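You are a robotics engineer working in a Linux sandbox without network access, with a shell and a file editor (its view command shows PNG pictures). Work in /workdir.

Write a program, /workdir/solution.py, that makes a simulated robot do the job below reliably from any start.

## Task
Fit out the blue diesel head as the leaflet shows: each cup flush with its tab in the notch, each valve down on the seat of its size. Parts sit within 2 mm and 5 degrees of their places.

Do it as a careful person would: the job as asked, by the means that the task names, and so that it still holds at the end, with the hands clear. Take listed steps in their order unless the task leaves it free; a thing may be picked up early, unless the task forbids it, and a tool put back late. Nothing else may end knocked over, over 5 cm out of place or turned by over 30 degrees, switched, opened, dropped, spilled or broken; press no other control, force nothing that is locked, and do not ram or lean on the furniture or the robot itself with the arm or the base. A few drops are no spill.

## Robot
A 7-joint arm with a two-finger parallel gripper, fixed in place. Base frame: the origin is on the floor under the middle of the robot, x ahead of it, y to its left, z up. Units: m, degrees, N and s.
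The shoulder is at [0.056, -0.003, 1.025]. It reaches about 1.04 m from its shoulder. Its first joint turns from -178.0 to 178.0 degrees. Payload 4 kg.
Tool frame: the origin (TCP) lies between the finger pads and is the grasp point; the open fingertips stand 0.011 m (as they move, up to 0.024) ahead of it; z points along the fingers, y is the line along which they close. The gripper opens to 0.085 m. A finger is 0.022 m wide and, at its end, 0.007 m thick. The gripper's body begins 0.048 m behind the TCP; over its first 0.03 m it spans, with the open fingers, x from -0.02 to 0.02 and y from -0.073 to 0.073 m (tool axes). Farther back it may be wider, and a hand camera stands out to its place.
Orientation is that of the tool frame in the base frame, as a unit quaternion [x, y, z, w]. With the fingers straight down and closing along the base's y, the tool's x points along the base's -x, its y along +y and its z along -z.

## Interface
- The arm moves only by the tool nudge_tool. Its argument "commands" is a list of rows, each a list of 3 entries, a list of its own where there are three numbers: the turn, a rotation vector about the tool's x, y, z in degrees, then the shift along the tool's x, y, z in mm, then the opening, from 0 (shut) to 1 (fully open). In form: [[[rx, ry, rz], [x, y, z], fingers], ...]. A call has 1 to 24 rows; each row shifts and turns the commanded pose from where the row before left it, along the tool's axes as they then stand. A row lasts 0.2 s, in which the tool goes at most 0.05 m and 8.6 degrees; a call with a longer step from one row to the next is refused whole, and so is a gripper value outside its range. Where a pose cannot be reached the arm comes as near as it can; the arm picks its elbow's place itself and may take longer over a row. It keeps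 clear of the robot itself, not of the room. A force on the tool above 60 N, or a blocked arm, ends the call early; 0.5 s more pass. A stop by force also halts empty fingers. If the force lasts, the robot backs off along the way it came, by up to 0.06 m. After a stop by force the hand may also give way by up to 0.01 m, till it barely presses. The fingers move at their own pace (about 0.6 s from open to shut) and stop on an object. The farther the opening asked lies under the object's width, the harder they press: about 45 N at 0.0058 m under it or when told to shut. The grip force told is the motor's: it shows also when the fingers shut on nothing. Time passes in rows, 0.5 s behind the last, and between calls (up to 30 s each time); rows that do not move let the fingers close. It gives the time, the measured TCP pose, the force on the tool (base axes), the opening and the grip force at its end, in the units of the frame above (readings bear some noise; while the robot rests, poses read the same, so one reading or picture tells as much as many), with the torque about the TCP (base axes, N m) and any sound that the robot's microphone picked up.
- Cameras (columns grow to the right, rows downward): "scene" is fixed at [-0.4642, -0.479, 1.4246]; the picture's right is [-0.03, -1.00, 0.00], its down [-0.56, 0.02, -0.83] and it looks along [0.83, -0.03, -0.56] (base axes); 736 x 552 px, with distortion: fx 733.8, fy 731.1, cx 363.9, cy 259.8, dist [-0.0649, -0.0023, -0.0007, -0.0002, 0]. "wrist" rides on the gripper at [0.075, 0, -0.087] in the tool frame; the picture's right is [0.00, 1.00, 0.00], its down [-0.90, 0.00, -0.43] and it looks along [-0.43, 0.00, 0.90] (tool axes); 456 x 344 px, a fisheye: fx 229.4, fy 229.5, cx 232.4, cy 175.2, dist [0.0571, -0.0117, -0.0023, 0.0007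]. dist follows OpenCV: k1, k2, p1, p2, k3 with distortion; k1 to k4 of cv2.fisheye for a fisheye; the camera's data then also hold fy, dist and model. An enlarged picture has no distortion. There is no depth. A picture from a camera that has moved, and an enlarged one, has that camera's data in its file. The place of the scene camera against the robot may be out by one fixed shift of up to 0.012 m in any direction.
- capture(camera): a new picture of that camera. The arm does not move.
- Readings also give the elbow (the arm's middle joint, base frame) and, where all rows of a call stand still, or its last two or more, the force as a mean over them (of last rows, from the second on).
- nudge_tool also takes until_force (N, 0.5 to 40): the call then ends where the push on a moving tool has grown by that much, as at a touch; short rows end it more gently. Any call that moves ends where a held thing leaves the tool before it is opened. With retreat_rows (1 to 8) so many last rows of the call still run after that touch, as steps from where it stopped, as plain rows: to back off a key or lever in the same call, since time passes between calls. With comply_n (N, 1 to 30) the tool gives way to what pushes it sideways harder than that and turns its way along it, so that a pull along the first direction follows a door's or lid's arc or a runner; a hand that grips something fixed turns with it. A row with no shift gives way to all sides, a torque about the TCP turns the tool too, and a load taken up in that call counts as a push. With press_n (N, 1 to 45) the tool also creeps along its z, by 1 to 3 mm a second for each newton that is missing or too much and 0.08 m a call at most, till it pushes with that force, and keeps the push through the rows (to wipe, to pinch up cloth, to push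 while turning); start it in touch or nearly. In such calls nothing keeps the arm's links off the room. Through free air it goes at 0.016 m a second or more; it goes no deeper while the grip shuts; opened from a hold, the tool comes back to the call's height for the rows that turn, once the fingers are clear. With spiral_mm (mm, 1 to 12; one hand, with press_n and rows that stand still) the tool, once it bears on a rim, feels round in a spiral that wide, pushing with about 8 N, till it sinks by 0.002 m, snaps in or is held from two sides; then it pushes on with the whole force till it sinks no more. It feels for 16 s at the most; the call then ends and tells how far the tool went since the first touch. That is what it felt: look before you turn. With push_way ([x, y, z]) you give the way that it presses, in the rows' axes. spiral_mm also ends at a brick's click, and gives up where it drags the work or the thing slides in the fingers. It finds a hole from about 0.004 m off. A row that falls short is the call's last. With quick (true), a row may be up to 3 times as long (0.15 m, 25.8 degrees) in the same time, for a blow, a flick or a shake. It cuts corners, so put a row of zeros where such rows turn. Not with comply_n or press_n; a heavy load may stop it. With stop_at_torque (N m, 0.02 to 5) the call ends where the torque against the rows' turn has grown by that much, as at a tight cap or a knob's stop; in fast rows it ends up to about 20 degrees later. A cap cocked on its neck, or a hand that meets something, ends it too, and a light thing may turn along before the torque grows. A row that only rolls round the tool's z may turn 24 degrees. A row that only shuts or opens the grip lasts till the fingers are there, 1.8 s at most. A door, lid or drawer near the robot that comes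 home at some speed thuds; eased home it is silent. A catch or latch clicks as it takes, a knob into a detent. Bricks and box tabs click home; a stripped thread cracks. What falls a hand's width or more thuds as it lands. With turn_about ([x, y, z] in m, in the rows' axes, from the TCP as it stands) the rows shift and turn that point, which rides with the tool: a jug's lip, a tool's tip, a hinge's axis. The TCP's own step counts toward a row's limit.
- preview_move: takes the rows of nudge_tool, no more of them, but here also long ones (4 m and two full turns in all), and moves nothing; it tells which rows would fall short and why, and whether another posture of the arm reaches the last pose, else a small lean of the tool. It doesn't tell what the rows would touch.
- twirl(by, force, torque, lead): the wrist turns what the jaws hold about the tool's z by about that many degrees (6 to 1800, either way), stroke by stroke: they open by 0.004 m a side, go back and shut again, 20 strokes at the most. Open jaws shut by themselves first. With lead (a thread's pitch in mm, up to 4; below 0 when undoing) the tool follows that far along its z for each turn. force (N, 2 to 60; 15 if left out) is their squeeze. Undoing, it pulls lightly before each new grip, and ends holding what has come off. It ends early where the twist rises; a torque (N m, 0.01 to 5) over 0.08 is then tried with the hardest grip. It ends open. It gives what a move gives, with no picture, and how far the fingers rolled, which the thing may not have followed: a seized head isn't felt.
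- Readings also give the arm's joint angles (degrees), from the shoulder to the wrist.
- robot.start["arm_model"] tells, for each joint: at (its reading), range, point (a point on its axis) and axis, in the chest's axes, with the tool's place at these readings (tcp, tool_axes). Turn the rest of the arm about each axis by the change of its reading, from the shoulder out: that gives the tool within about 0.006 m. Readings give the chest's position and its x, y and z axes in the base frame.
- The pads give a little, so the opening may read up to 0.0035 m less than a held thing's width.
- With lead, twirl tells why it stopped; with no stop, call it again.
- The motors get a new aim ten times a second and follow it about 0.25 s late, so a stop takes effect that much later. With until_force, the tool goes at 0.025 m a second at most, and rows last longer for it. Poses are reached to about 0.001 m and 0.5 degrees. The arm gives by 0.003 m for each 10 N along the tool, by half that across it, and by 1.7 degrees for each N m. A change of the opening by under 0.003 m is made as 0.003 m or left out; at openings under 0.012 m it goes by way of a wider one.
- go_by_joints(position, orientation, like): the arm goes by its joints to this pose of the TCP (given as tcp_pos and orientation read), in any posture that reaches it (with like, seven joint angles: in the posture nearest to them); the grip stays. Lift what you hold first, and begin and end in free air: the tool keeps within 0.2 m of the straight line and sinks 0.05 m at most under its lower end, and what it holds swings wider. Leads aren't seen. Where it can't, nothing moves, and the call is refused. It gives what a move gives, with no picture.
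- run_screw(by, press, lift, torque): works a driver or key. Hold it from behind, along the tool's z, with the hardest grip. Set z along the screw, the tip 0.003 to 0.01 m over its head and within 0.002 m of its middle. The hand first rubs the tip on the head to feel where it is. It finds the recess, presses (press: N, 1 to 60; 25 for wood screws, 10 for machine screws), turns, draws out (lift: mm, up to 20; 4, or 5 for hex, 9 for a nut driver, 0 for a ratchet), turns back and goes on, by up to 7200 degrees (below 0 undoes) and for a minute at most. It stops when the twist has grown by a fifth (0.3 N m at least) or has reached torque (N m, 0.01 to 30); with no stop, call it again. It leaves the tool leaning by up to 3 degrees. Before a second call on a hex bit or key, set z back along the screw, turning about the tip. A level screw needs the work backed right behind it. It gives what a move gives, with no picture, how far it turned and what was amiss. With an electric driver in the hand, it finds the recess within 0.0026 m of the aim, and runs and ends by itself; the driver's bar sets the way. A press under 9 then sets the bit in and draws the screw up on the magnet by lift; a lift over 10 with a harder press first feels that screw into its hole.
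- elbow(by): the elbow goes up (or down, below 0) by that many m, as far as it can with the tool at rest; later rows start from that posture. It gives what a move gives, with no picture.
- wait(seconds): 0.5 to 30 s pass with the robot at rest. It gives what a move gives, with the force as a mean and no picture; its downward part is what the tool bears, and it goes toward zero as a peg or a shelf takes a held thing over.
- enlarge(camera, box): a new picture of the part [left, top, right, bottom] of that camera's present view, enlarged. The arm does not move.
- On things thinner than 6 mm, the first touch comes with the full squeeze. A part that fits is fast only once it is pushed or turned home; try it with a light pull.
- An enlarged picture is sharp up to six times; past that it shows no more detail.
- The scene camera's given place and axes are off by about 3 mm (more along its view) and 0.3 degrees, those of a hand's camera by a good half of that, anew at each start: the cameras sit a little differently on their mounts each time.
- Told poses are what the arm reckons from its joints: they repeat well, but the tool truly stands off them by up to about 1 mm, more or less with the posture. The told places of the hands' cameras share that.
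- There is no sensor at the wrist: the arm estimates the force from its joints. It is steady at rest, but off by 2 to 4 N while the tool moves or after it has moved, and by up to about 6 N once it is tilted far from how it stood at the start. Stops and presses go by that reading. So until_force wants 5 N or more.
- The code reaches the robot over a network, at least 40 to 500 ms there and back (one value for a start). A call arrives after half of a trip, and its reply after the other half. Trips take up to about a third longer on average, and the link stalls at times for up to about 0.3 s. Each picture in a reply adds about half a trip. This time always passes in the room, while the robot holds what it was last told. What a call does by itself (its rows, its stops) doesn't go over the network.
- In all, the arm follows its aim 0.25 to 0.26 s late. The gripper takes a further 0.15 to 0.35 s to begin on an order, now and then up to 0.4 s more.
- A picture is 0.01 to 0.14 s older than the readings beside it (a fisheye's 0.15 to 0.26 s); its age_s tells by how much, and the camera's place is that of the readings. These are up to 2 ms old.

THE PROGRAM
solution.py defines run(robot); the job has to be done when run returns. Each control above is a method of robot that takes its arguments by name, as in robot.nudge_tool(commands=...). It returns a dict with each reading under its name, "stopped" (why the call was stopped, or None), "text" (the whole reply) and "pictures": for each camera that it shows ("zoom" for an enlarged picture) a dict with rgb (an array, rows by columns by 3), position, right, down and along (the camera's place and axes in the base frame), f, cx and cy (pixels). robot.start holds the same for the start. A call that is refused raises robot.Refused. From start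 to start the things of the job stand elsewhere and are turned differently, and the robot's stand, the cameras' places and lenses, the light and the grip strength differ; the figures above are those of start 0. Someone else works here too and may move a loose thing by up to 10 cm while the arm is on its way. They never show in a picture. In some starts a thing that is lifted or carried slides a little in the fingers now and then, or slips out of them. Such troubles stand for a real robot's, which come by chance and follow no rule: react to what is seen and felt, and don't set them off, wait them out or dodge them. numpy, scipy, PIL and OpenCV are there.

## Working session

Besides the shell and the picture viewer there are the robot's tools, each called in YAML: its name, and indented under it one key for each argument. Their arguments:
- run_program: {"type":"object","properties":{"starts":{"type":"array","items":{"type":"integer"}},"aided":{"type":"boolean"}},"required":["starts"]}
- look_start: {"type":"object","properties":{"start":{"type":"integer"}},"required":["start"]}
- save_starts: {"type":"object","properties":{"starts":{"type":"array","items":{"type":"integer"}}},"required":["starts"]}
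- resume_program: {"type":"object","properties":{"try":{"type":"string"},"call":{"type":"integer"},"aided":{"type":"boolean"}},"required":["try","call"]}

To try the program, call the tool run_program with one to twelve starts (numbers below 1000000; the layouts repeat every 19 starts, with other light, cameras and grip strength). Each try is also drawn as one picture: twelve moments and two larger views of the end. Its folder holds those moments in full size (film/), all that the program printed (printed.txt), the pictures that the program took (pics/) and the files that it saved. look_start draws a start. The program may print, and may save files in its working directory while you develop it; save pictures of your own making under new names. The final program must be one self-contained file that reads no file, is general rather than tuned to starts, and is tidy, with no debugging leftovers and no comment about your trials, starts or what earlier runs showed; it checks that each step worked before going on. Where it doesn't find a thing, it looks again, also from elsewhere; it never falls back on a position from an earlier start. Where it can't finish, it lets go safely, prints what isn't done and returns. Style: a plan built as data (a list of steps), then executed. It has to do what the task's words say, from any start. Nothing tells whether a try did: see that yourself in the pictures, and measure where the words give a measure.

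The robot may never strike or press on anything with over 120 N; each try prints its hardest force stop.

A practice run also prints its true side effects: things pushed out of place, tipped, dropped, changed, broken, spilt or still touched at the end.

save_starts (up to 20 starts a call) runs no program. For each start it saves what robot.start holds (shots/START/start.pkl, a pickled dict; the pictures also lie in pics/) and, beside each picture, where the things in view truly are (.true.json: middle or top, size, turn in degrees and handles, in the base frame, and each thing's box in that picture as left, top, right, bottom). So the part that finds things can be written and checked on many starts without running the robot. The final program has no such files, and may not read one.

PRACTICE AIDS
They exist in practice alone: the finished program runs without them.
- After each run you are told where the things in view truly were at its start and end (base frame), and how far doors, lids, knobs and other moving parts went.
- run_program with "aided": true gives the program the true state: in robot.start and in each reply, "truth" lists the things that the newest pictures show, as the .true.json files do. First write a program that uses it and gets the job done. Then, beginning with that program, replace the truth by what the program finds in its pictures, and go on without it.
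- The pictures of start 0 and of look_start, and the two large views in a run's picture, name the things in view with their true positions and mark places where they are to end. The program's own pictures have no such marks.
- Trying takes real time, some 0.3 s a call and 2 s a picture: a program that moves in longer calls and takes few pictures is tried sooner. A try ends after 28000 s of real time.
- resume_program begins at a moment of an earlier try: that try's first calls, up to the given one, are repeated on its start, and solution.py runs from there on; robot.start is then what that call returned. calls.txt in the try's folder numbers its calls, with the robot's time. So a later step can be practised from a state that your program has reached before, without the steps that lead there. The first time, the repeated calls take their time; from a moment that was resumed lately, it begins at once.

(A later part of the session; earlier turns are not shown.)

```bash
cd /workdir && cat src/c_head.py src/d_parts.py src/d_room.py
```

```text
# ---------------------------------------------------------------- the head

def deck_pattern(x, y):
    holes = DRILLINGS + [(c, POCKET_Y, POCKET_RADIUS) for c in CYLINDERS] + [
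        (c + kind.place[0], SEAT_Y, kind.radius - 4 * MM) for c in CYLINDERS for kind in (LARGE, SMALL)]
    solid = np.ones(x.shape)
    for hole_x, hole_y, radius in holes:
        solid[np.hypot(x - hole_x, y - hole_y) < radius] = 0
    return solid, 1.0 * ((np.abs(x) < DECK_HALF[0] - 5 * MM) & (np.abs(y) < DECK_HALF[1] - 2 * MM))


def deck_outline():
    x, y = DECK_HALF
    parts = [arc(hole_x, hole_y, 0, radius - 0.12 * MM, 12 + int(radius / MM) * 2, 1)
             for hole_x, hole_y, radius in DRILLINGS]
    parts += [arc(c, POCKET_Y, 0, POCKET_RADIUS - 0.1 * MM, 24, 0, 115, 425) for c in CYLINDERS]
    parts += [line((-0.9 * x, s * y, 0), (0.9 * x, s * y, 0), 30) for s in (-1, 1)]
    parts += [line((s * x, -0.75 * y, 0), (s * x, 0.75 * y, 0), 12) for s in (-1, 1)]
    return np.vstack(parts)


def spot_head(view, middle, half, yaws):
    """The head's rough pose from the pattern of its holes, and the score of that match."""
    chart = Chart(view, middle, half, 2.5 * MM if half > 0.3 else 1.5 * MM)
    score, yaw = chart.match(brightness(chart.rgb), deck_pattern, 0.15, yaws, 0.08)
    cell = np.unravel_index(np.argmax(score), score.shape)
    return level(chart.points[cell], yaw[cell]), score[cell]


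# ---------------------------------------------------------------- the parts in pictures

def cup_pattern(x, y):
    brass = (np.hypot(x, y) < CUP.radius) | ((x > 0) & (x < TAB_END) & (np.abs(y) < TAB_HALF))
    slot = np.hypot(x - SLOT_X, np.maximum(np.abs(y) - SLOT_HALF, 0)) < SLOT_RADIUS
    return 1.0 * (brass & ~slot), np.where(np.hypot(x, y) < 11 * MM, 3.0, np.hypot(x, y) < 20 * MM)


def facing(frame, eye):
    """The bearing of the eye in a part's frame."""
    return bearing(carry(inverse(frame), eye))


def slot_outline():
    near, far = SLOT_X + SLOT_RADIUS, SLOT_X - SLOT_RADIUS
    return np.vstack([arc(SLOT_X, SLOT_HALF, 0, 0.98 * SLOT_RADIUS, 10, 1, 0, 180),
                      arc(SLOT_X, -SLOT_HALF, 0, 0.98 * SLOT_RADIUS, 10, 1, 180, 360),
                      line((near, -SLOT_HALF, 0), (near, SLOT_HALF, 0), 6, 1),
                      line((far, SLOT_HALF, 0), (far, -SLOT_HALF, 0), 6, 1)])


def face_outline():
    return np.vstack([arc(0, 0, 0, CUP.face, 70, 0, 14, 346), slot_outline()])


def top_outline(kind, frame, eye):
    """The edges of a part's top as the eye sees them."""
    if kind is CUP:
        tab = [line((15 * MM, y, 0), (17.8 * MM, y, 0), 6) for y in (-TAB_HALF, TAB_HALF)]
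        return np.vstack([face_outline()] + tab)
    front = facing(frame, eye)
    return np.vstack([arc(0, 0, 0, kind.face, 80),
                      arc(0, 0, -RIM_HEIGHT, kind.radius, 20, 0, front - 60, front + 60)])


def foot_outline(kind, frame, eye):
    """The edges of a part's lower end; a valve's, with its groove, is dark against the deck."""
    front, end = facing(frame, eye), -kind.length
    if kind is CUP:
        return arc(0, 0, end + CHAMFER, kind.face, 40, 0, front - 65, front + 65)
    left, right = (heading(front + s * 88) * STEM_RADIUS + UP * end for s in (1, -1))
    return np.vstack([
        line(left + UP * 8 * MM, left + UP * 22 * MM, 10, 1),
        line(right + UP * 22 * MM, right + UP * 8 * MM, 10, 1),
        arc(0, 0, end + 0.4 * MM, STEM_RADIUS, 20, 1, front - 85, front + 85),
        arc(0, 0, end + 4.5 * MM, STEM_RADIUS, 14, -1, front - 70, front + 70),
        arc(0, 0, end + 5.2 * MM, 2.5 * MM, 10, 1, front - 60, front + 60)])


def hull_of(kind, frame, margin):
    """Points round a part's top and round its lower end."""
    foot = kind.radius if kind is CUP else STEM_RADIUS
    return carry(frame, np.vstack([arc(0, 0, 0, kind.radius + margin, 12)[:, :3],
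                                   arc(0, 0, -kind.length, foot + margin, 12)[:, :3]]))


def ring_score(chart, radius):
    """For each cell: how much of a circle round it runs along edges."""
    root = np.sqrt(chart.rgb + 4)
    layers = cv2.GaussianBlur(np.dstack([root.mean(axis=2), root[..., 0] - root[..., 2]]), (0, 0), 0.7)
    down, right = np.gradient(layers, axis=(0, 1))
    norm = cv2.erode(chart.seen, np.ones((3, 3))) / (np.sum(right ** 2 + down ** 2, axis=2) + 0.2 ** 2)
    x, y = chart.grid(radius + 4 * chart.cell)
    ring = np.exp(-0.5 * ((np.hypot(x, y) - radius) / (0.6 * chart.cell)) ** 2)
    wave = ring / ring.sum() * np.exp(2j * np.arctan2(y, x))
    return (cv2.filter2D(np.sum(right ** 2 - down ** 2, axis=2) * norm, -1, wave.real)
            + cv2.filter2D(np.sum(2 * right * down, axis=2) * norm, -1, wave.imag))


def spot_parts(view, kind, middle, half, least):
    """Likely upright parts with their tops at the height of `middle`, the likeliest first."""
    chart = Chart(view, middle, half + 25 * MM, float(np.clip(view.pixel_size(middle), 0.7 * MM, 1.4 * MM)))
    if kind is CUP:
        brass = np.sqrt(chart.rgb + 4) @ np.array([0.5, 1.0, -1.0], np.float32)
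        score, yaw = chart.match(brass, cup_pattern, 20 * MM, np.arange(0, 360, 10), 0.4, 0.8)
        glare = cv2.blur(chart.rgb[..., 0], (5, 5)) > 235
        score[(cv2.blur(warmth(chart.rgb), (9, 9)) < 0.1) & ~glare] = 0
    else:
        score = ring_score(chart, kind.face)
        score[cv2.blur(warmth(chart.rgb), (13, 13)) > 0.22] = 0
        yaw = 0 * score
    return [(level(chart.points[cell], yaw[cell]), score[cell]) for cell in chart.peaks(score, least, 15 * MM)]


# ---------------------------------------------------------------- parts that have fallen

def unhidden(outline, frame, eye):
    """The part of an outline that the cup's own body does not hide."""
    points = outline[:, None, :3]
    rays = points + unit(carry(inverse(frame), eye) - points) * np.array([1.5, 3, 6, 10, 15, 22])[:, None] * MM
    inside = ((np.hypot(rays[..., 0], rays[..., 1]) < CUP.radius - 0.5 * MM)
              & (np.abs(rays[..., 2] + CUP.length / 2) < CUP.length / 2 - 0.4 * MM))
    return outline[~inside.any(axis=1)]


def body_outline(kind, frame, eye):
    """The edges of a part's round body as the eye sees them, however it lies."""
    front = facing(frame, eye)
    radius, start, count = (CUP.radius, 2 * MM, 8) if kind is CUP else (STEM_RADIUS, 22 * MM, 30)
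    sides = [line(side - UP * start, side - UP * (kind.length - 2 * MM), count)
             for side in (heading(front + s * 88) * radius for s in (1, -1))]
    if kind is not CUP:
        return np.vstack(sides + [arc(0, 0, -RIM_HEIGHT / 2, kind.radius, 40), arc(0, 0, -kind.length, radius, 8)])
    rims = [arc(0, 0, z, CUP.face, 36) for z in (0, CHAMFER - CUP.length)]
    if carry(inverse(frame), eye)[2] < -CUP.length:
        rims.append(arc(0, 0, -CUP.length, CUP.face - CHAMFER, 24))
    aslant = abs(unit(eye - frame[:3, 3]) @ frame[:3, 2]) < 0.95
    return unhidden(np.vstack(rims + sides * int(aslant)), frame, eye)


def tab_outline(frame, eye):
    """The edges of a cup's tab and slot that the eye can see."""
    sides, ends = (-TAB_HALF, TAB_HALF), (0, -TAB_HEIGHT)
    edges = [line((14.5 * MM, y, z), (TAB_END, y, z), 4) for y in sides for z in ends]
    edges += [line((TAB_END, -TAB_HALF, z), (TAB_END, TAB_HALF, z), 4) for z in ends]
    edges += [line((TAB_END, y, 0), (TAB_END, y, -TAB_HEIGHT), 4) for y in sides]
    return unhidden(np.vstack(edges + [slot_outline()[::2]]), frame, eye)


def tab_evidence(view, frame):
    """How much speaks for a cup's tab and slot being where this frame has them."""
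    outline = tab_outline(frame, view.eye)
    if not len(outline):
        return 0.0
    pixels = view.project(carry(frame, outline[None, :, :3]))
    shown = view.sample(view.free, pixels, cv2.INTER_NEAREST).sum()
    return edge_scores(view, outline, [frame], 0.6 * MM)[0] * max(shown, 0.7 * len(outline)) - 0.3 * shown


def centred(kind):
    """A part's frame as seen from its middle."""
    return pose(UP * kind.length / 2)


def middle_of(kind, frame):
    return carry(frame, -UP * kind.length / 2)


def lying(kind):
    """The pose of a part on its side, x up, with its middle over the origin."""
    thin = kind.radius if kind is CUP else STEM_RADIUS
    slope = np.degrees(np.arctan2(kind.radius - thin, kind.length))
    return pose(UP * (kind.radius + thin) / 2) @ turn("y", slope - 90) @ centred(kind)


def as_seen(kind, view, frame):
    """A part's pose, shifted to suit one picture: each has its own share of the arm's errors."""
    return fit_outline([(view, body_outline(kind, frame, view.eye))], frame, (1, 1, 1, 0, 0, 0), 1.2 * MM)[0]


def fit_body(kind, views, guesses, shifts):
    """Of these guesses, each tried at these shifts, the pose that suits all views best, with its score."""
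    def scores(view, frame, trials, step):
        return edge_scores(view, body_outline(kind, frame, view.eye), trials, step)

    trials = [trial_moves(shifts) @ guess for guess in guesses]
    rough = [sum(scores(view, guess, some, 1.6 * MM) for view in views) for guess, some in zip(guesses, trials)]
    found = []
    for best in np.argsort([-some.max() for some in rough])[:3]:
        frame = trials[best][np.argmax(rough[best])]
        for reach in (2.5 * MM, 1.2 * MM):
            sights = [(view, body_outline(kind, frame, view.eye)) for view in views]
            frame, _ = fit_outline(sights, frame, (2, 2, 2, 6, 6, 0), reach)
        fine = [scores(view, frame, [as_seen(kind, view, frame)], 0.6 * MM) for view in views]
        found.append((frame, np.median(fine)))
    return max(found, key=lambda pair: pair[1])


def fit_fallen_cup(views, middle, floor):
    """The pose of a cup near that point, however it lies on a floor at that height, with its score."""
    def body_at(tilts, height, rises):
        ways = [level(np.r_[middle[:2], floor + height], yaw) @ turn("y", tilt) @ centred(CUP) for tilt in tilts
                for yaw in np.linspace(0, 360, int(30 * np.sin(np.radians(tilt))) + 1, endpoint=False)]
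        return fit_body(CUP, views, ways, dict(x=(-10, 10, 2), y=(-10, 10, 2), z=rises))

    body, score = max(body_at([0], CUP.length / 2, (-1, 1, 2)), body_at([90], CUP.radius, (-1, 1, 2)),
                      key=lambda pair: pair[1])
    if score < 0.7:
        body, score = max((body, score), body_at(span(0, 90, 15), CUP.radius, (-3, 12, 3)), key=lambda pair: pair[1])
    trials = []
    for end in (body, body @ pose(-UP * CUP.length) @ turn("x", 180)):
        seen = [as_seen(CUP, view, end) for view in views]
        for roll in (turn("z", angle) for angle in range(0, 360, 3)):
            evidence = sum(tab_evidence(view, frame @ roll) for view, frame in zip(views, seen))
            sunk = carry(end @ roll, (TAB_END, 0, 0))[2] < floor - 3 * MM
            trials.append((evidence - 100 * sunk, end @ roll))
    log("evidence", [round(float(max(t[0] for t in part))) for part in (trials[:120], trials[120:])])
    return max(trials, key=lambda pair: pair[0])[1], score


# ---------------------------------------------------------------- the bench round the head

def over_deck(head, points, margin=0.0):
    return np.all(np.abs(carry(inverse(head), points)[..., :2]) < np.array(DECK_HALF) + margin, axis=-1)


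def casting_of(head, depth):
    return carry(head, corners(np.r_[-np.array(DECK_HALF), -depth], np.r_[DECK_HALF, 0]))


def disc(radius, cell):
    steps = np.arange(-int(radius / cell), int(radius / cell) + 1) * cell
    return (np.hypot(*np.meshgrid(steps, steps)) <= radius + 1e-6).astype(np.uint8)


class Room:
    """What several pictures show round the head: upright parts, bare bench and other things."""

    CELL, HALF = 2.5 * MM, 0.45

    def __init__(self, head, views, kinds):
        self.head, self.views = head, views
        self.middle = carry(head, (-0.08, 0.05, -DECK_OVER_BENCH))
        self.bench = self.middle[2]
        self.casting = casting_of(head, DECK_OVER_BENCH)
        charts = self.charts(0.0, [self.casting])
        self.points = charts[0].points
        self.local = carry(inverse(head), self.points)
        before = (np.abs(self.local[..., 0]) < 0.25) & (np.abs(self.local[..., 1] - 0.15) < 0.06)
        self.blue = np.percentile(np.concatenate([warmth(c.rgb)[before & (c.seen > 0)] for c in charts]), 40)
        self.bare, _, self.top = self.footprints(charts)
        self.upright = {kind: self.spot_upright(kind) if kind in kinds else [] for kind in KINDS}

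    def charts(self, height, hidden):
        return [Chart(view.without(hidden), self.middle + UP * height, self.HALF, self.CELL) for view in self.views]

    def cells(self, points):
        """Row and column of the map for each point."""
        cell = np.rint((points[..., :2] - self.points[0, 0, :2]) / self.CELL).astype(int)
        return tuple(np.clip(cell[..., k], 0, len(self.points) - 1) for k in (1, 0))

    def distances(self, point):
        return np.linalg.norm(self.points[..., :2] - point[:2], axis=-1)

    def footprints(self, charts):
        """Where some picture shows the bench itself, where all show something on it, and its extent."""
        bare = np.any([(c.seen > 0) & (warmth(c.rgb) < self.blue + 0.085) for c in charts], axis=0)
        labels, _ = ndimage.label(ndimage.binary_opening(bare, iterations=2))
        widest = labels == np.argmax(np.bincount(labels.ravel())[1:]) + 1
        top = cv2.fillConvexPoly(np.zeros(bare.shape, np.uint8), cv2.convexHull(np.argwhere(widest)[:, ::-1].copy()), 1)
        seen = np.any([c.seen > 0 for c in charts], axis=0)
        return bare & (top > 0), ndimage.binary_opening(seen & ~bare & (top > 0)), top > 0

    # parts

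    def spot_upright(self, kind):
        """The parts of a kind that stand on the bench or in their block, the surest first.

        Sightings add up: only what truly lies at the part's height shows at one place in all pictures.
        """
        least, enough = (0.86, 0.0) if kind is CUP else (0.35, 0.27)
        sighted = []
        for view in self.views:
            sighted += spot_parts(view, kind, np.r_[view.eye[:2], self.bench + kind.stands], 0.22, least)
        tops = np.reshape([frame[:3, 3] for frame, _ in sighted], (-1, 3))
        scores = np.array([score - least for _, score in sighted])
        support = (np.linalg.norm(tops - tops[:, None], axis=-1) < 4 * MM) @ scores
        found = []
        for index in np.argsort(-support - 0.1 * scores):
            top = tops[index]
            if (support[index] > enough and not self.bare[self.cells(top)]
                    and not over_deck(self.head, top, 10 * MM) and carry(inverse(self.head), top)[1] > -0.1
                    and all(np.linalg.norm(top - other[:3, 3]) > 24 * MM for other in found)):
                found.append(sighted[index][0])
                log("upright", kind.name, desc(found[-1]), scores[index] + least, support[index])
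        return found

    def spot_fallen_cups(self, seated):
        """The middles of things of a cup's size that are not known cups, the likeliest first."""
        known = [hull_of(CUP, frame, 3 * MM) for frame in self.upright[CUP] + seated]
        x, y = np.meshgrid(*[span(-30 * MM, 30 * MM, self.CELL)] * 2)
        inner, ring = np.hypot(x, y) < 10 * MM, np.abs(np.hypot(x, y) - 25 * MM) < 4 * MM
        found = []
        for height, hidden, tint in ((0, [self.casting], 0.05), (DECK_OVER_BENCH, [], 0.18)):
            charts = self.charts(height + 11 * MM, known + hidden)
            seen = np.array([chart.seen > 0 for chart in charts])
            warm = np.clip((warmth(np.array([chart.rgb for chart in charts])) - self.blue - tint) / 0.12, 0, 1)
            warm = ndimage.gaussian_filter(np.where(seen.any(axis=0), np.where(seen, warm, 1).min(axis=0), 0.6), 1)
            score = cv2.filter2D(warm, -1, inner / inner.sum() - ring / ring.sum())
            score *= self.top & seen.any(axis=0) & (self.local[..., 1] > -0.15)
            score *= over_deck(self.head, self.points) == (height > 0)
            found += [(score[cell] - 0.8 * np.linalg.norm(self.local[cell][:2]), charts[0].points[cell])
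                      for cell in charts[0].peaks(score, 0.4, 20 * MM)]
        found.sort(key=lambda pair: -pair[0])
        log("brass", [(round(float(s), 2), (p * 1000).round().astype(int).tolist()) for s, p in found])
        return [point for _, point in found]

    def spot_fallen_valves(self, kind):
        """Rough poses of valves that lie on the bench, the likeliest first."""
        rest = lying(kind)

        def pattern(x, y):
            top = x - rest[0, 3]
            half = np.maximum(STEM_RADIUS, 0.7 * kind.radius - np.maximum(top - 6 * MM, 0))
            off = np.maximum(np.abs(y) - half, np.maximum(-top - 2 * MM, top - kind.length))
            return 1.0 * (off < 0), 1.0 * (off < 8 * MM)

        found = []
        for chart in self.charts(kind.radius / 2, [self.casting]):
            other = np.clip((warmth(chart.rgb) - self.blue) / 0.12, 0, 1)
            solid = (other > 0.4).astype(np.uint8)
            bulky = solid & cv2.dilate(cv2.erode(solid, disc(20 * MM, self.CELL)), disc(30 * MM, self.CELL))
            chart.seen *= 1 - bulky
            score, yaw = chart.match(other, pattern, 65 * MM, np.arange(0, 360, 5), 0.1, 0.55)
            score[(self.local[..., 1] < -0.1) | over_deck(self.head, self.points, 5 * MM)] = 0
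            score[ndimage.binary_erosion(self.bare) & (score < 0.7)] = 0
            found += [(score[cell], level(self.points[cell], yaw[cell]) @ rest)
                      for cell in chart.peaks(score, 0.5, 40 * MM)]
        log("lying", [(round(float(s), 2), desc(f)) for s, f in found])
        return [frame for _, frame in sorted(found, key=lambda pair: -pair[0])]


class Space:
    """How high the hand has to stay everywhere to take one part, and where it could leave it."""

    MARGINS = (2.5 * MM, 5 * MM, 7.5 * MM, 12.5 * MM)

    def __init__(self, room, kind, part):
        self.room, self.kind = room, kind
        middle = middle_of(kind, part)
        others = [(other, frame) for other in KINDS for frame in room.upright[other]
                  if np.linalg.norm(middle_of(other, frame) - middle) > 18 * MM]
        known = [(kind, part)] + [pair for pair in others if pair[0] is CUP]
        _, taken, _ = room.footprints(room.charts(0.0, [room.casting] + [hull_of(*pair, 5 * MM) for pair in known]))
        heights = taken * (LARGE.stands + 3 * MM)
        for frame in room.upright[LARGE] + room.upright[SMALL]:
            heights[taken & (room.distances(frame[:3, 3]) < 70 * MM)] = BLOCK_HEIGHT + 5 * MM
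        for margin, height in ((6 * MM, 0.0), (0.0, PLATE_HEIGHT), (-3 * MM, BOLT_HEIGHT)):
            heights[over_deck(room.head, room.points, PLATE_RIM + margin)] = height
        for other, frame in others:
            near = room.distances(frame[:3, 3]) < other.radius + 1 * MM
            heights[near] = np.maximum(heights[near], other.stands + 2 * MM)
        leaflet = np.clip(2.5 * (-0.09 - room.local[..., 1]), 0, 0.3)
        heights = np.maximum(heights, leaflet)
        heights[over_deck(room.head, room.points, 2 * MM)] = DECK_OVER_BENCH
        self.ceilings = [room.bench + cv2.dilate(heights, disc(margin, room.CELL)) for margin in self.MARGINS]
        clear = (room.bare | (room.distances(middle) < kind.length / 2 + 15 * MM)) & (heights == 0)
        self.open = ndimage.distance_transform_edt(clear) * room.CELL

    def crowding(self, points):
        """For each set of points: within how many of the MARGINS it comes to something."""
        cells = self.room.cells(points)
        return sum(np.any(points[..., 2] < ceiling[cells] + 1 * MM, axis=-1).astype(int) for ceiling in self.ceilings)

    def headroom(self, points):
        """For each set of points: how far it stays over all things, a cup that has strayed among them."""
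        ceiling = np.maximum(self.ceilings[-1], self.room.bench + CUP.length)
        return np.min(points[..., 2] - ceiling[self.room.cells(points)], axis=-1)

    def free_spots(self, shoulder):
        """A few places with room all round, near the robot and away from the bench's edge."""
        room, need = self.room, self.kind.length / 2 + 20 * MM
        merit = np.minimum(self.open, need + 50 * MM) - 0.15 * room.distances(shoulder)
        merit[(self.open < need) | (ndimage.distance_transform_edt(room.top) * room.CELL < 70 * MM)] = -np.inf
        spots = []
        while len(spots) < 5 and np.isfinite(merit.max()):
            spots.append(room.points[np.unravel_index(np.argmax(merit), merit.shape)])
            merit[room.distances(spots[-1]) < 45 * MM] = -np.inf
        return spots
```

```bash
cd /workdir && cat src/e_hand.py src/e_plan.py src/z_dev.py
```

```text
# ---------------------------------------------------------------- the hand

FULL_OPENING = 85 * MM
FINGERTIP = 24 * MM
FLIP = turn("x", 180)
WRIST_TURN = 160    # the hand may turn this far either way from having its camera face outward


class Trouble(Exception):
    """Something did not work out; another try may."""


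class Missing(Exception):
    """Something that the job needs cannot be had."""


def stance(position, yaw, lean=0.0):
    """A tool pose: fingers down, the camera toward `yaw`, the fingers leaning away from it."""
    return level(position, yaw) @ FLIP @ turn("y", -lean)


def yaw_of(tool):
    return bearing(tool[..., :3, 1]) + 90


def lean_of(tool):
    """How far the fingers are from pointing straight down."""
    return np.degrees(np.arccos(np.clip(-tool[..., 2, 2], -1, 1)))


def hand_blocks(width):
    """The hand as blocks of points in the tool frame: fingers, links, body, camera and wrist."""
    gap = width / 2 / MM
    spans = [((-11, s * gap, -14), (11, s * (gap + 8), 24)) for s in (-1, 1)]
    spans += [((-14, s * gap, -26), (14, s * (gap + 33), -9)) for s in (-1, 1)]
    spans += [((-20, -70, -85), (20, 70, -26)), ((-36, -36, -150), (36, 36, -80)),
              ((-53, -16, -125), (-30, 16, -82)), ((62, -15, -120), (100, 15, -79)),
              ((38, -47, -170), (80, 47, -120)), ((-44, -44, -330), (44, 44, -150))]
    blocks = []
    for low, high in spans:
        axes = [np.linspace(a, b, int(abs(b - a) / (18 - high[2] / 8)) + 2) for a, b in zip(low, high)]
        blocks.append(np.stack(np.meshgrid(*axes), -1).reshape(-1, 3) * MM)
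    return blocks


class Hand:
    """The arm with its gripper and cameras, moved by poses in the base frame."""

    def __init__(self, robot):
        self.robot = robot
        self.mount = np.eye(4)
        self.opening = 1.0
        self.note(robot.start)
        model, chest = robot.start["arm_model"], np.array(robot.start["chest position"])
        joints = np.array(model["point"]) + chest
        self.shoulder = np.r_[joints[0, :2], joints[1, 2]]
        self.upper_arm = np.linalg.norm(joints[3] - joints[1])
        self.forearm = np.linalg.norm(joints[5] - joints[3])
        self.wrist = np.linalg.norm(np.array(model["tcp"]) + chest - joints[5])
        self.lens = robot.start["pictures"]["wrist"]
        self.camera = inverse(self.pose) @ View(self.lens).told

    def note(self, reply):
        self.reply = reply
        self.pose = pose(reply["tcp_pos"], Rotation.from_quat(reply["orientation"]).as_matrix())
        self.width = reply["width"]
        return reply

    @property
    def lowest(self):
        """The height of the hand's lowest point."""
        return carry(self.pose, np.vstack(hand_blocks(self.width)))[:, 2].min()

    # reach

    def outward(self, point):
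        return bearing(point - self.shoulder)

    def wrist_at(self, tool):
        """Where the wrist is for this tool pose, from the shoulder."""
        return tool[..., :3, 3] - self.wrist * tool[..., :3, 2] - self.shoulder

    def swing(self, tool):
        return wrap(yaw_of(tool) - bearing(self.wrist_at(tool)))

    def slack(self, tool):
        """How much farther out the wrist could go at this height."""
        x, y, z = self.wrist_at(tool).T
        return np.sqrt(np.maximum((self.upper_arm + self.forearm - 8 * MM) ** 2 - z ** 2, 0)) - np.hypot(x, y)

    def leeway(self, tools):
        """How many degrees these poses are from the arm's limits, with its elbow up and its wrist bent down."""
        wrist = self.wrist_at(tools)
        far = np.linalg.norm(wrist, axis=1, keepdims=True)
        bend = (self.forearm ** 2 + far ** 2 - self.upper_arm ** 2) / (2 * self.forearm * far)
        rise = np.arcsin(wrist[:, 2:] / far) - np.arccos(np.clip(bend, -1, 1))
        out = unit(wrist * (1, 1, 0))
        forearm = np.cos(rise) * out + np.sin(rise) * UP
        hinge = np.cross(forearm, tools[:, :3, 2])

        def angle(one, other):
            return np.degrees(np.arccos(np.clip(np.sum(one * other, axis=1), -1, 1)))

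        return np.min([np.minimum(self.slack(tools), far[:, 0] - 0.28) / (1.5 * MM),
                       83 - angle(hinge, np.cross(UP, out)),
                       110 - angle(forearm, tools[:, :3, 2]),
                       WRIST_TURN - angle(unit(hinge), -tools[:, :3, 1]),
                       WRIST_TURN - np.abs(self.swing(tools))], axis=0)

    def drawn_in(self, tool):
        """The pose, brought in toward the shoulder as far as the arm's length asks."""
        for _ in range(3):
            tool = pose(heading(self.outward(tool[:3, 3])) * min(self.slack(tool), 0)) @ tool
        return tool

    # motion

    def send(self, rows, **options):
        """Run rows of (turn, shift); tells whether they all ran."""
        rows = [[[float(v) for v in spin], [float(v) for v in shift], self.opening] for spin, shift in rows]
        for first in range(0, len(rows), 24):
            if self.note(self.robot.nudge_tool(commands=rows[first:first + 24], **options))["stopped"]:
                return False
        return True

    def rest(self, count=1, **options):
        return self.send([(np.zeros(3), np.zeros(3))] * count, **options)

    def path(self, start, goal, step):
        """Poses along a straight line, turning the way round that the wrist allows."""
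        swing = self.swing(goal) - self.swing(start)
        spin = swing + wrap(yaw_of(goal) - yaw_of(start) - swing)
        rest = untwist(inverse(start) @ turn("z", -spin) @ goal)[3:]
        way = goal[:3, 3] - start[:3, 3]
        count = int(max(np.linalg.norm(way) / step, (abs(spin) + np.degrees(np.linalg.norm(rest))) / 7)) + 1
        return [pose(start[:3, 3] + share * way,
                     (turn("z", share * spin) @ start @ twist(np.r_[0, 0, 0, share * rest]))[:3, :3])
                for share in np.arange(1, count + 1) / count]

    def follow(self, poses, **options):
        steps = [untwist(inverse(a) @ b) for a, b in zip([self.pose] + poses, poses + poses[-1:])]
        return self.send([(np.degrees(step[3:]), step[:3] / MM) for step in steps], **options)

    def move(self, goal, step=25 * MM, **options):
        return self.follow(self.path(self.pose, goal, step), **options)

    def shift(self, way, step, **options):
        return self.move(pose(way) @ self.pose, step, **options)

    def spin(self, point, angle):
        """Turn about the upright through a point of the tool frame."""
        pivot = carry(self.pose, point)
        return self.move(level(pivot, angle) @ pose(-pivot) @ self.pose, 1 * MM)

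    def leg(self, start, end, step):
        return [] if np.allclose(start, end, atol=1e-4) else self.path(start, end, step)

    def crossing(self, goal, height):
        """Poses at that height from over the tool to over the goal.

        The hand crosses upright if it leans far, or if the wrist could not keep its lean on the way.
        """
        ends = [self.drawn_in(lifted(end, max(height - end[2, 3], 0))) for end in (self.pose, goal)]
        straight = np.array([self.drawn_in(p) for p in self.path(*ends, 28 * MM)])
        steepest = 33 if self.leeway(straight).min() > -1 else 0
        tops = [self.drawn_in(stance(end[:3, 3], yaw_of(end))) if lean_of(end) > steepest else end for end in ends]
        poses = self.leg(ends[0], tops[0], 28 * MM) + self.path(*tops, 28 * MM) + self.leg(tops[1], ends[1], 28 * MM)
        return np.array(ends[:1] + [self.drawn_in(p) for p in poses])

    def lowered(self, poses, spare):
        """The poses, let down by the height they have to spare, with ramps that begin and end in good time."""
        index = np.arange(len(poses))
        sinks = np.min(np.maximum(spare, 0) + 20 * MM * np.maximum(np.abs(index - index[:, None]) - 1, 0), axis=1)
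        low = np.array([lifted(p, -sink) for p, sink in zip(poses, sinks)])
        return low if self.leeway(low).min() > min(self.leeway(poses).min(), 0) - 1 else poses

    def travel(self, goal, height, spare=None):
        """Rise to that height, cross over and come down to the goal; `spare` tells where it may stay lower."""
        way = self.crossing(goal, height)
        if spare:
            way = self.lowered(way, spare(way))
        if not self.follow(self.leg(self.pose, way[0], 20 * MM) + list(way[1:]) + self.leg(way[-1], goal, 20 * MM)):
            raise Trouble("the arm was stopped on its way: " + self.reply["stopped"])
        if gap_between(self.pose, goal)[0] > 10 * MM or gap_between(self.pose, goal)[1] > 5:
            raise Trouble("the arm fell short of its goal")

    def settle(self, goal, point, within):
        """Creep till a point of the tool frame stands over its goal; the joints move in small jerks."""
        for _ in range(4):
            miss = carry(goal, point) - carry(self.pose, point)
            skew = np.degrees(np.linalg.norm(untwist(inverse(self.pose) @ goal)[3:]))
            if np.hypot(*miss[:2]) < within and abs(miss[2]) < 1.2 * MM and skew < 0.45:
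                return
            if skew < 0.35:
                self.shift(0.7 * miss, 4 * MM)
            else:
                self.move(goal, 4 * MM)

    def set_jaws(self, width):
        self.opening = float(np.clip(width / FULL_OPENING, 0, 1))
        self.rest()

    # sight

    def masked(self, picture):
        view = View(picture, self.mount)
        self.pose = view.told @ inverse(self.camera)
        return view.without([carry(self.pose, block) for block in hand_blocks(self.width)[:5]])

    def glance(self):
        """The hand camera's whole picture."""
        return self.masked(self.robot.capture(camera="wrist")["pictures"]["wrist"])

    def study(self, points):
        """An enlarged picture of these points from the hand camera."""
        view = View(self.lens)
        view.pose = self.pose @ self.camera @ self.mount
        pixels, size = view.project(points), np.array(view.free.shape[::-1])
        low, high = np.clip(pixels.min(axis=0), 0, size), np.clip(pixels.max(axis=0), 0, size)
        half = np.clip((high - low) / 2, 30, size / 2)
        middle = np.clip((low + high) / 2, half, size - half)
        box = [int(v) for v in np.r_[middle - half, middle + half]]
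        return self.masked(self.robot.enlarge(camera="wrist", box=box)["pictures"]["zoom"])

    def lookout(self, point, height, swing=-145, lean=15, slant=(0.3, 0.0)):
        """A pose at that height from which the camera looks down on the point, past the fingers.

        `slant` sets the camera off from over the point: ahead and aside, for each unit of its height.
        """
        tool = stance((0, 0, height), self.outward(point) + swing, lean)
        eye = carry(tool, self.camera[:3, 3])
        over = carry(level(point, yaw_of(tool)), np.r_[slant, 0] * (eye[2] - point[2]))
        return self.drawn_in(pose((over - eye) * (1, 1, 0)) @ tool)

# ---------------------------------------------------------------- ways to hold a part and to turn it over

@dataclass(frozen=True)
class Grip:
    tool: np.ndarray    # the tool's pose in the part's frame
    width: float        # the part's width between the pads
    cost: float
    final: bool = False  # whether the part can be set into the head with it
    aside: float = 0.0  # how far one finger has to rake the part in

    @property
    def opening(self):
        return min(self.width + 2 * self.aside + 12 * MM, FULL_OPENING)


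@dataclass(frozen=True)
class Move:
    """Take the part so, and bring it to that cylinder or else to rest on the bench in that pose."""
    part: np.ndarray
    grip: Grip
    cost: float
    cylinder: int = None
    rest: np.ndarray = None


def from_above(angle, lean, depth, ahead=0.0):
    """A tool pose that has the middle of the part's top that deep between the pads (mm)."""
    return stance((0, 0, 0), angle, lean) @ pose((-ahead * MM, 0, -depth * MM))


def nested(angle, lean):
    """A leaning tool pose whose fingertips clear the bench both with the cup standing and lying."""
    cos, sin, _ = heading(abs(lean))
    tip = -UP * (15 - 11 * sin) - np.sign(lean) * heading(angle) * (11 - 11 * cos)
    return stance(tip * MM, angle, lean) @ pose((0, 0, -FINGERTIP))


def cup_grips():
    """Grips beside the tab for setting a cup in, and others for tipping it over and rolling it."""
    across, beside_tab = 2 * CUP.radius, np.r_[-36:37:6, 144:217:6]
    steep = (35, 45, 55, -35, -45, -55)
    bottom, middle = pose(-UP * CUP.length) @ turn("x", 180), inverse(centred(CUP))
    grips = [Grip(from_above(angle, lean, 14 + 0.1 * abs(lean)), across, 0.03 * abs(wrap(angle - 10)), True)
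             for angle in beside_tab for lean in span(-32, 32, 8)]
    grips += [Grip(nested(angle, lean), across, 0) for angle in beside_tab for lean in steep]
    grips += [Grip(bottom @ nested(angle, lean), across, 0) for angle in (0, 180) for lean in steep]
    grips += [Grip(middle @ turn("z", angle) @ turn("x", 90) @ level(UP * (3 * MM - FINGERTIP), flip), CUP.length, 0)
              for angle in range(0, 360, 10) for flip in (0, 180)]
    return grips


def loose_grips(part):
    """Grips from all round on a cup that lies in this pose, good enough to fetch it.

    For tight places there are also shallow grips, grips off its middle, and wide ones
    in which one finger rakes the cup in.
    """
    axis, middle, grips = part[:3, 2], middle_of(CUP, part), []

    def extent(way):
        along = min(abs(axis @ way), 1)
        return 2 * CUP.radius * np.sqrt(1 - along ** 2) + CUP.length * along, min(along, np.sqrt(1 - along ** 2))

    for yaw, lean in product(bearing(axis) + np.arange(0, 360, 10), (0, 7, -7, 15, -15, 30, -30, 45, -45)):
        tool, (cos, sin, _) = stance(middle, yaw, lean), heading(abs(lean))
        width, askew = extent(tool[:3, 1])
        on_tab = abs(part[:3, 0] @ tool[:3, 1]) > 0.6
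        reach = 7 * MM * (1 if abs(axis @ tool[:3, 1]) > 0.8 else abs(axis @ tool[:3, 2]))
        for ahead, aside, height in product((0, 6, -6), (0, 20, -20), (4, 12)):
            past_middle = (extent(UP)[0] / 2 + (ahead * tool[2, 0] - height - 11 * sin) * MM) / cos
            if past_middle + reach > (8 if aside else 1) * MM:    # wide open fingers are shorter
                at = tool @ pose((ahead * MM, aside * MM, min(past_middle, 12 * MM) - FINGERTIP))
                cost = 5 + 60 * askew + 15 * on_tab + 2 * abs(ahead) + 2 * abs(aside) + 2 * (height - 4)
                grips.append(Grip(inverse(part) @ at, width + 4 * MM * on_tab, cost, aside=abs(aside) * MM))
    return grips


def valve_grips(kind):
    across = 2 * kind.radius
    grips = [Grip(from_above(0, lean, 5), across, 0, True) for lean in (20, 26)]
    grips += [Grip(from_above(0, lean, 11), across, 10, True) for lean in (20, 26)]
    grips += [Grip(from_above(0, lean, 17 - (across - 28 * MM) / 2 / MM, -3), across, 20, True) for lean in (28, 36)]
    for along, height in ((-14, 2.5), (4, 2.5), (22, 2.5), (-14, kind.radius / 2 / MM - 1)):
        for lean in (0, 15, -15, 30, -30):
            tip = np.array([along, 0, height + 11 * heading(abs(lean))[1]]) * MM
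            grips += [Grip(inverse(lying(kind)) @ stance(tip, yaw, lean) @ pose(-UP * FINGERTIP), 2 * STEM_RADIUS,
                           0.5 * (along + 14) + 3 * (height - 2.5)) for yaw in (0, 180)]
    return grips


GRIPS = {CUP: cup_grips(), LARGE: valve_grips(LARGE), SMALL: valve_grips(SMALL)}
CROWDING_COST = np.array([0, 5, 25, 60, np.inf])
REGRIP_COST = 80


def efforts(hand, space, frames, grips):
    """How awkward each grip is on a part in each of these poses; infinite where it cannot be had."""
    tools = np.array(frames)[:, None] @ np.array([grip.tool for grip in grips])
    costs = np.full(tools.shape[:2], np.inf)
    able = (lean_of(tools) < 63) & (np.abs(tools[..., 2, 1]) < 0.35)
    leeway = np.full(costs.shape, -1.0)
    leeway[able] = np.minimum(hand.leeway(tools[able]), hand.leeway(lifted(tools[able], 45 * MM)))
    able = leeway >= 0
    for column, grip in enumerate(grips):
        some = tools[able[:, column], column]
        if len(some):
            blocks = hand_blocks(grip.opening) + (hand_blocks(grip.width)[:2] if grip.aside else [])
            points = carry_each(some, np.vstack(blocks))
            costs[able[:, column], column] = (CROWDING_COST[space.crowding(points)] + 0.1 * lean_of(some)
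                                              + 40 * np.abs(some[:, 2, 1]) + 0.03 * np.abs(hand.swing(some) + 125))
    return costs + 2 * np.maximum(10 - leeway, 0)


def resting_poses(hand, space, kind):
    """Poses in which a part can be left on a free spot of the bench."""
    ways = [lying(kind)]
    if kind is CUP:
        ways += [pose(UP * CUP.length), turn("x", 180)]
        ways += [lying(CUP) @ turn("z", roll) for roll in (60, -60, 110, -110)]
    return [level(spot, yaw) @ way for spot in space.free_spots(hand.shoulder)
            for yaw in range(0, 360, 30) for way in ways]


def plan_move(hand, space, kind, part, places, failed):
    """The first move of the easiest way to one of these places, regripping on the bench if need be.

    Tool poses like those that have `failed` count as harder. The cost is infinite where there is no way.
    """
    grips, cylinders = GRIPS[kind], list(places)
    alike = [part] if kind is CUP else [part @ turn("z", angle) for angle in range(0, 360, 15)]

    def costs_of(some):
        costs = efforts(hand, space, alike, some) + [grip.cost for grip in some]
        for tool in failed:
            apart = inverse(tool) @ np.array(alike)[:, None] @ np.array([grip.tool for grip in some])
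            costs += 30 * ((np.linalg.norm(apart[..., :3, 3], axis=-1) < 10 * MM) & (apart[..., 0, 0] > 0.95))
        return costs

    taking = costs_of(grips)
    placing = np.tile([0 if grip.final else np.inf for grip in grips], (len(places), 1))
    if kind is CUP:
        placing = placing + efforts(hand, space, [lifted(places[c], 14 * MM) for c in cylinders], grips)
    onward = direct = placing.min(axis=0)
    rests = resting_poses(hand, space, kind) if np.min(taking + direct) > REGRIP_COST else []
    if rests and kind is CUP:
        loose = loose_grips(part)
        grips = grips + [loose[index] for index in np.argsort(costs_of(loose)[0])[:120]]
        taking = costs_of(grips)
        onward = direct = np.r_[direct, np.full(len(grips) - len(direct), np.inf)]
    if rests:
        resting, own = efforts(hand, space, rests, grips), np.array([grip.cost for grip in grips])
        for _ in range(6):
            leaving = resting + np.min(resting + own + onward, axis=1, keepdims=True) + REGRIP_COST
            onward = np.minimum(direct, leaving.min(axis=0))
    row, column = np.unravel_index(np.argmin(taking + onward), taking.shape)
    cost = taking[row, column] + onward[column]
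    log("plan", desc(part), "cost", cost, taking[row, column], "grip", column, grips[column].cost, grips[column].aside, "lean", lean_of(alike[row] @ grips[column].tool), "swing", hand.swing(alike[row] @ grips[column].tool), len(rests))
    if not np.isfinite(cost):
        return Move(part, grips[column], cost)
    if direct[column] <= onward[column]:
        return Move(alike[row], grips[column], cost, cylinder=cylinders[np.argmin(placing[:, column])])
    return Move(alike[row], grips[column], cost, rest=rests[np.argmin(leaving[:, column])])

# ---- development hooks
import pickle as _pk, os as _os
np.set_printoptions(precision=2, suppress=True, linewidth=200)
_S = dict(n=0, t=0.0, k=0, pic=None)
def desc(T): return '%s yaw %.2f tilt %.2f' % (np.round(T[:3, 3] * 1000, 2), bearing(T[:3, 0]), tilt_of(T))
_LOG = open('log.txt', 'w')
def log(*a): print('[%d %.0fs]' % (_S['n'], _S['t']), *[('%.3f' % x if isinstance(x, (float, np.floating)) else x) for x in a], file=_LOG, flush=True)
def truth(hand, frame=None):
    t = [x for x in (_S.get('truth') or []) if 'block' not in x['name'] and 'leaflet' not in x['name']]
    if not t: return ''
    x = min(t, key=lambda x: np.linalg.norm(np.r_[x['centre'][:2], x['foot_top_z'][1]] - (carry(hand.pose, (0, 0, 0.015)) if frame is None else frame[:3, 3])))
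    return 'TRUE %s yaw %s tilt %s top %s' % (x['centre'], x['yaw'], x['tilt'], x['foot_top_z'][1])
class _Rec:
    def __init__(s, r): s._r = r; s.start = r.start; s.Refused = r.Refused; s.f = open('calls.pkl', 'wb'); s.keep('start', {}, r.start)
    def keep(s, name, kw, rep):
        d = {k: v for k, v in rep.items() if k != 'pictures'}
        d['pictures'] = {c: dict(p, rgb=cv2.imencode('.png', np.asarray(p['rgb']))[1]) for c, p in (rep.get('pictures') or {}).items()}
        _pk.dump((_S['n'], name, kw, d), s.f); s.f.flush()
    def __getattr__(s, name):
        fn = getattr(s._r, name)
        def call(**kw):
            rep = fn(**kw); _S['n'] += 1; _S['t'] = rep.get('time_s', _S['t']); s.keep(name, kw, rep); _S['truth'] = rep.get('truth')
            t = rep.get('text', '')
            extra = [l for l in t.split('\n') if l.startswith(('out of reach', 'sound', 'heard')) or 'sound' in l or 'left the' in l or 'leaves' in l]
            if extra: log('NOTE', name, extra)
            return rep
        return call
_run = run
def run(robot): _run(_Rec(robot))
```

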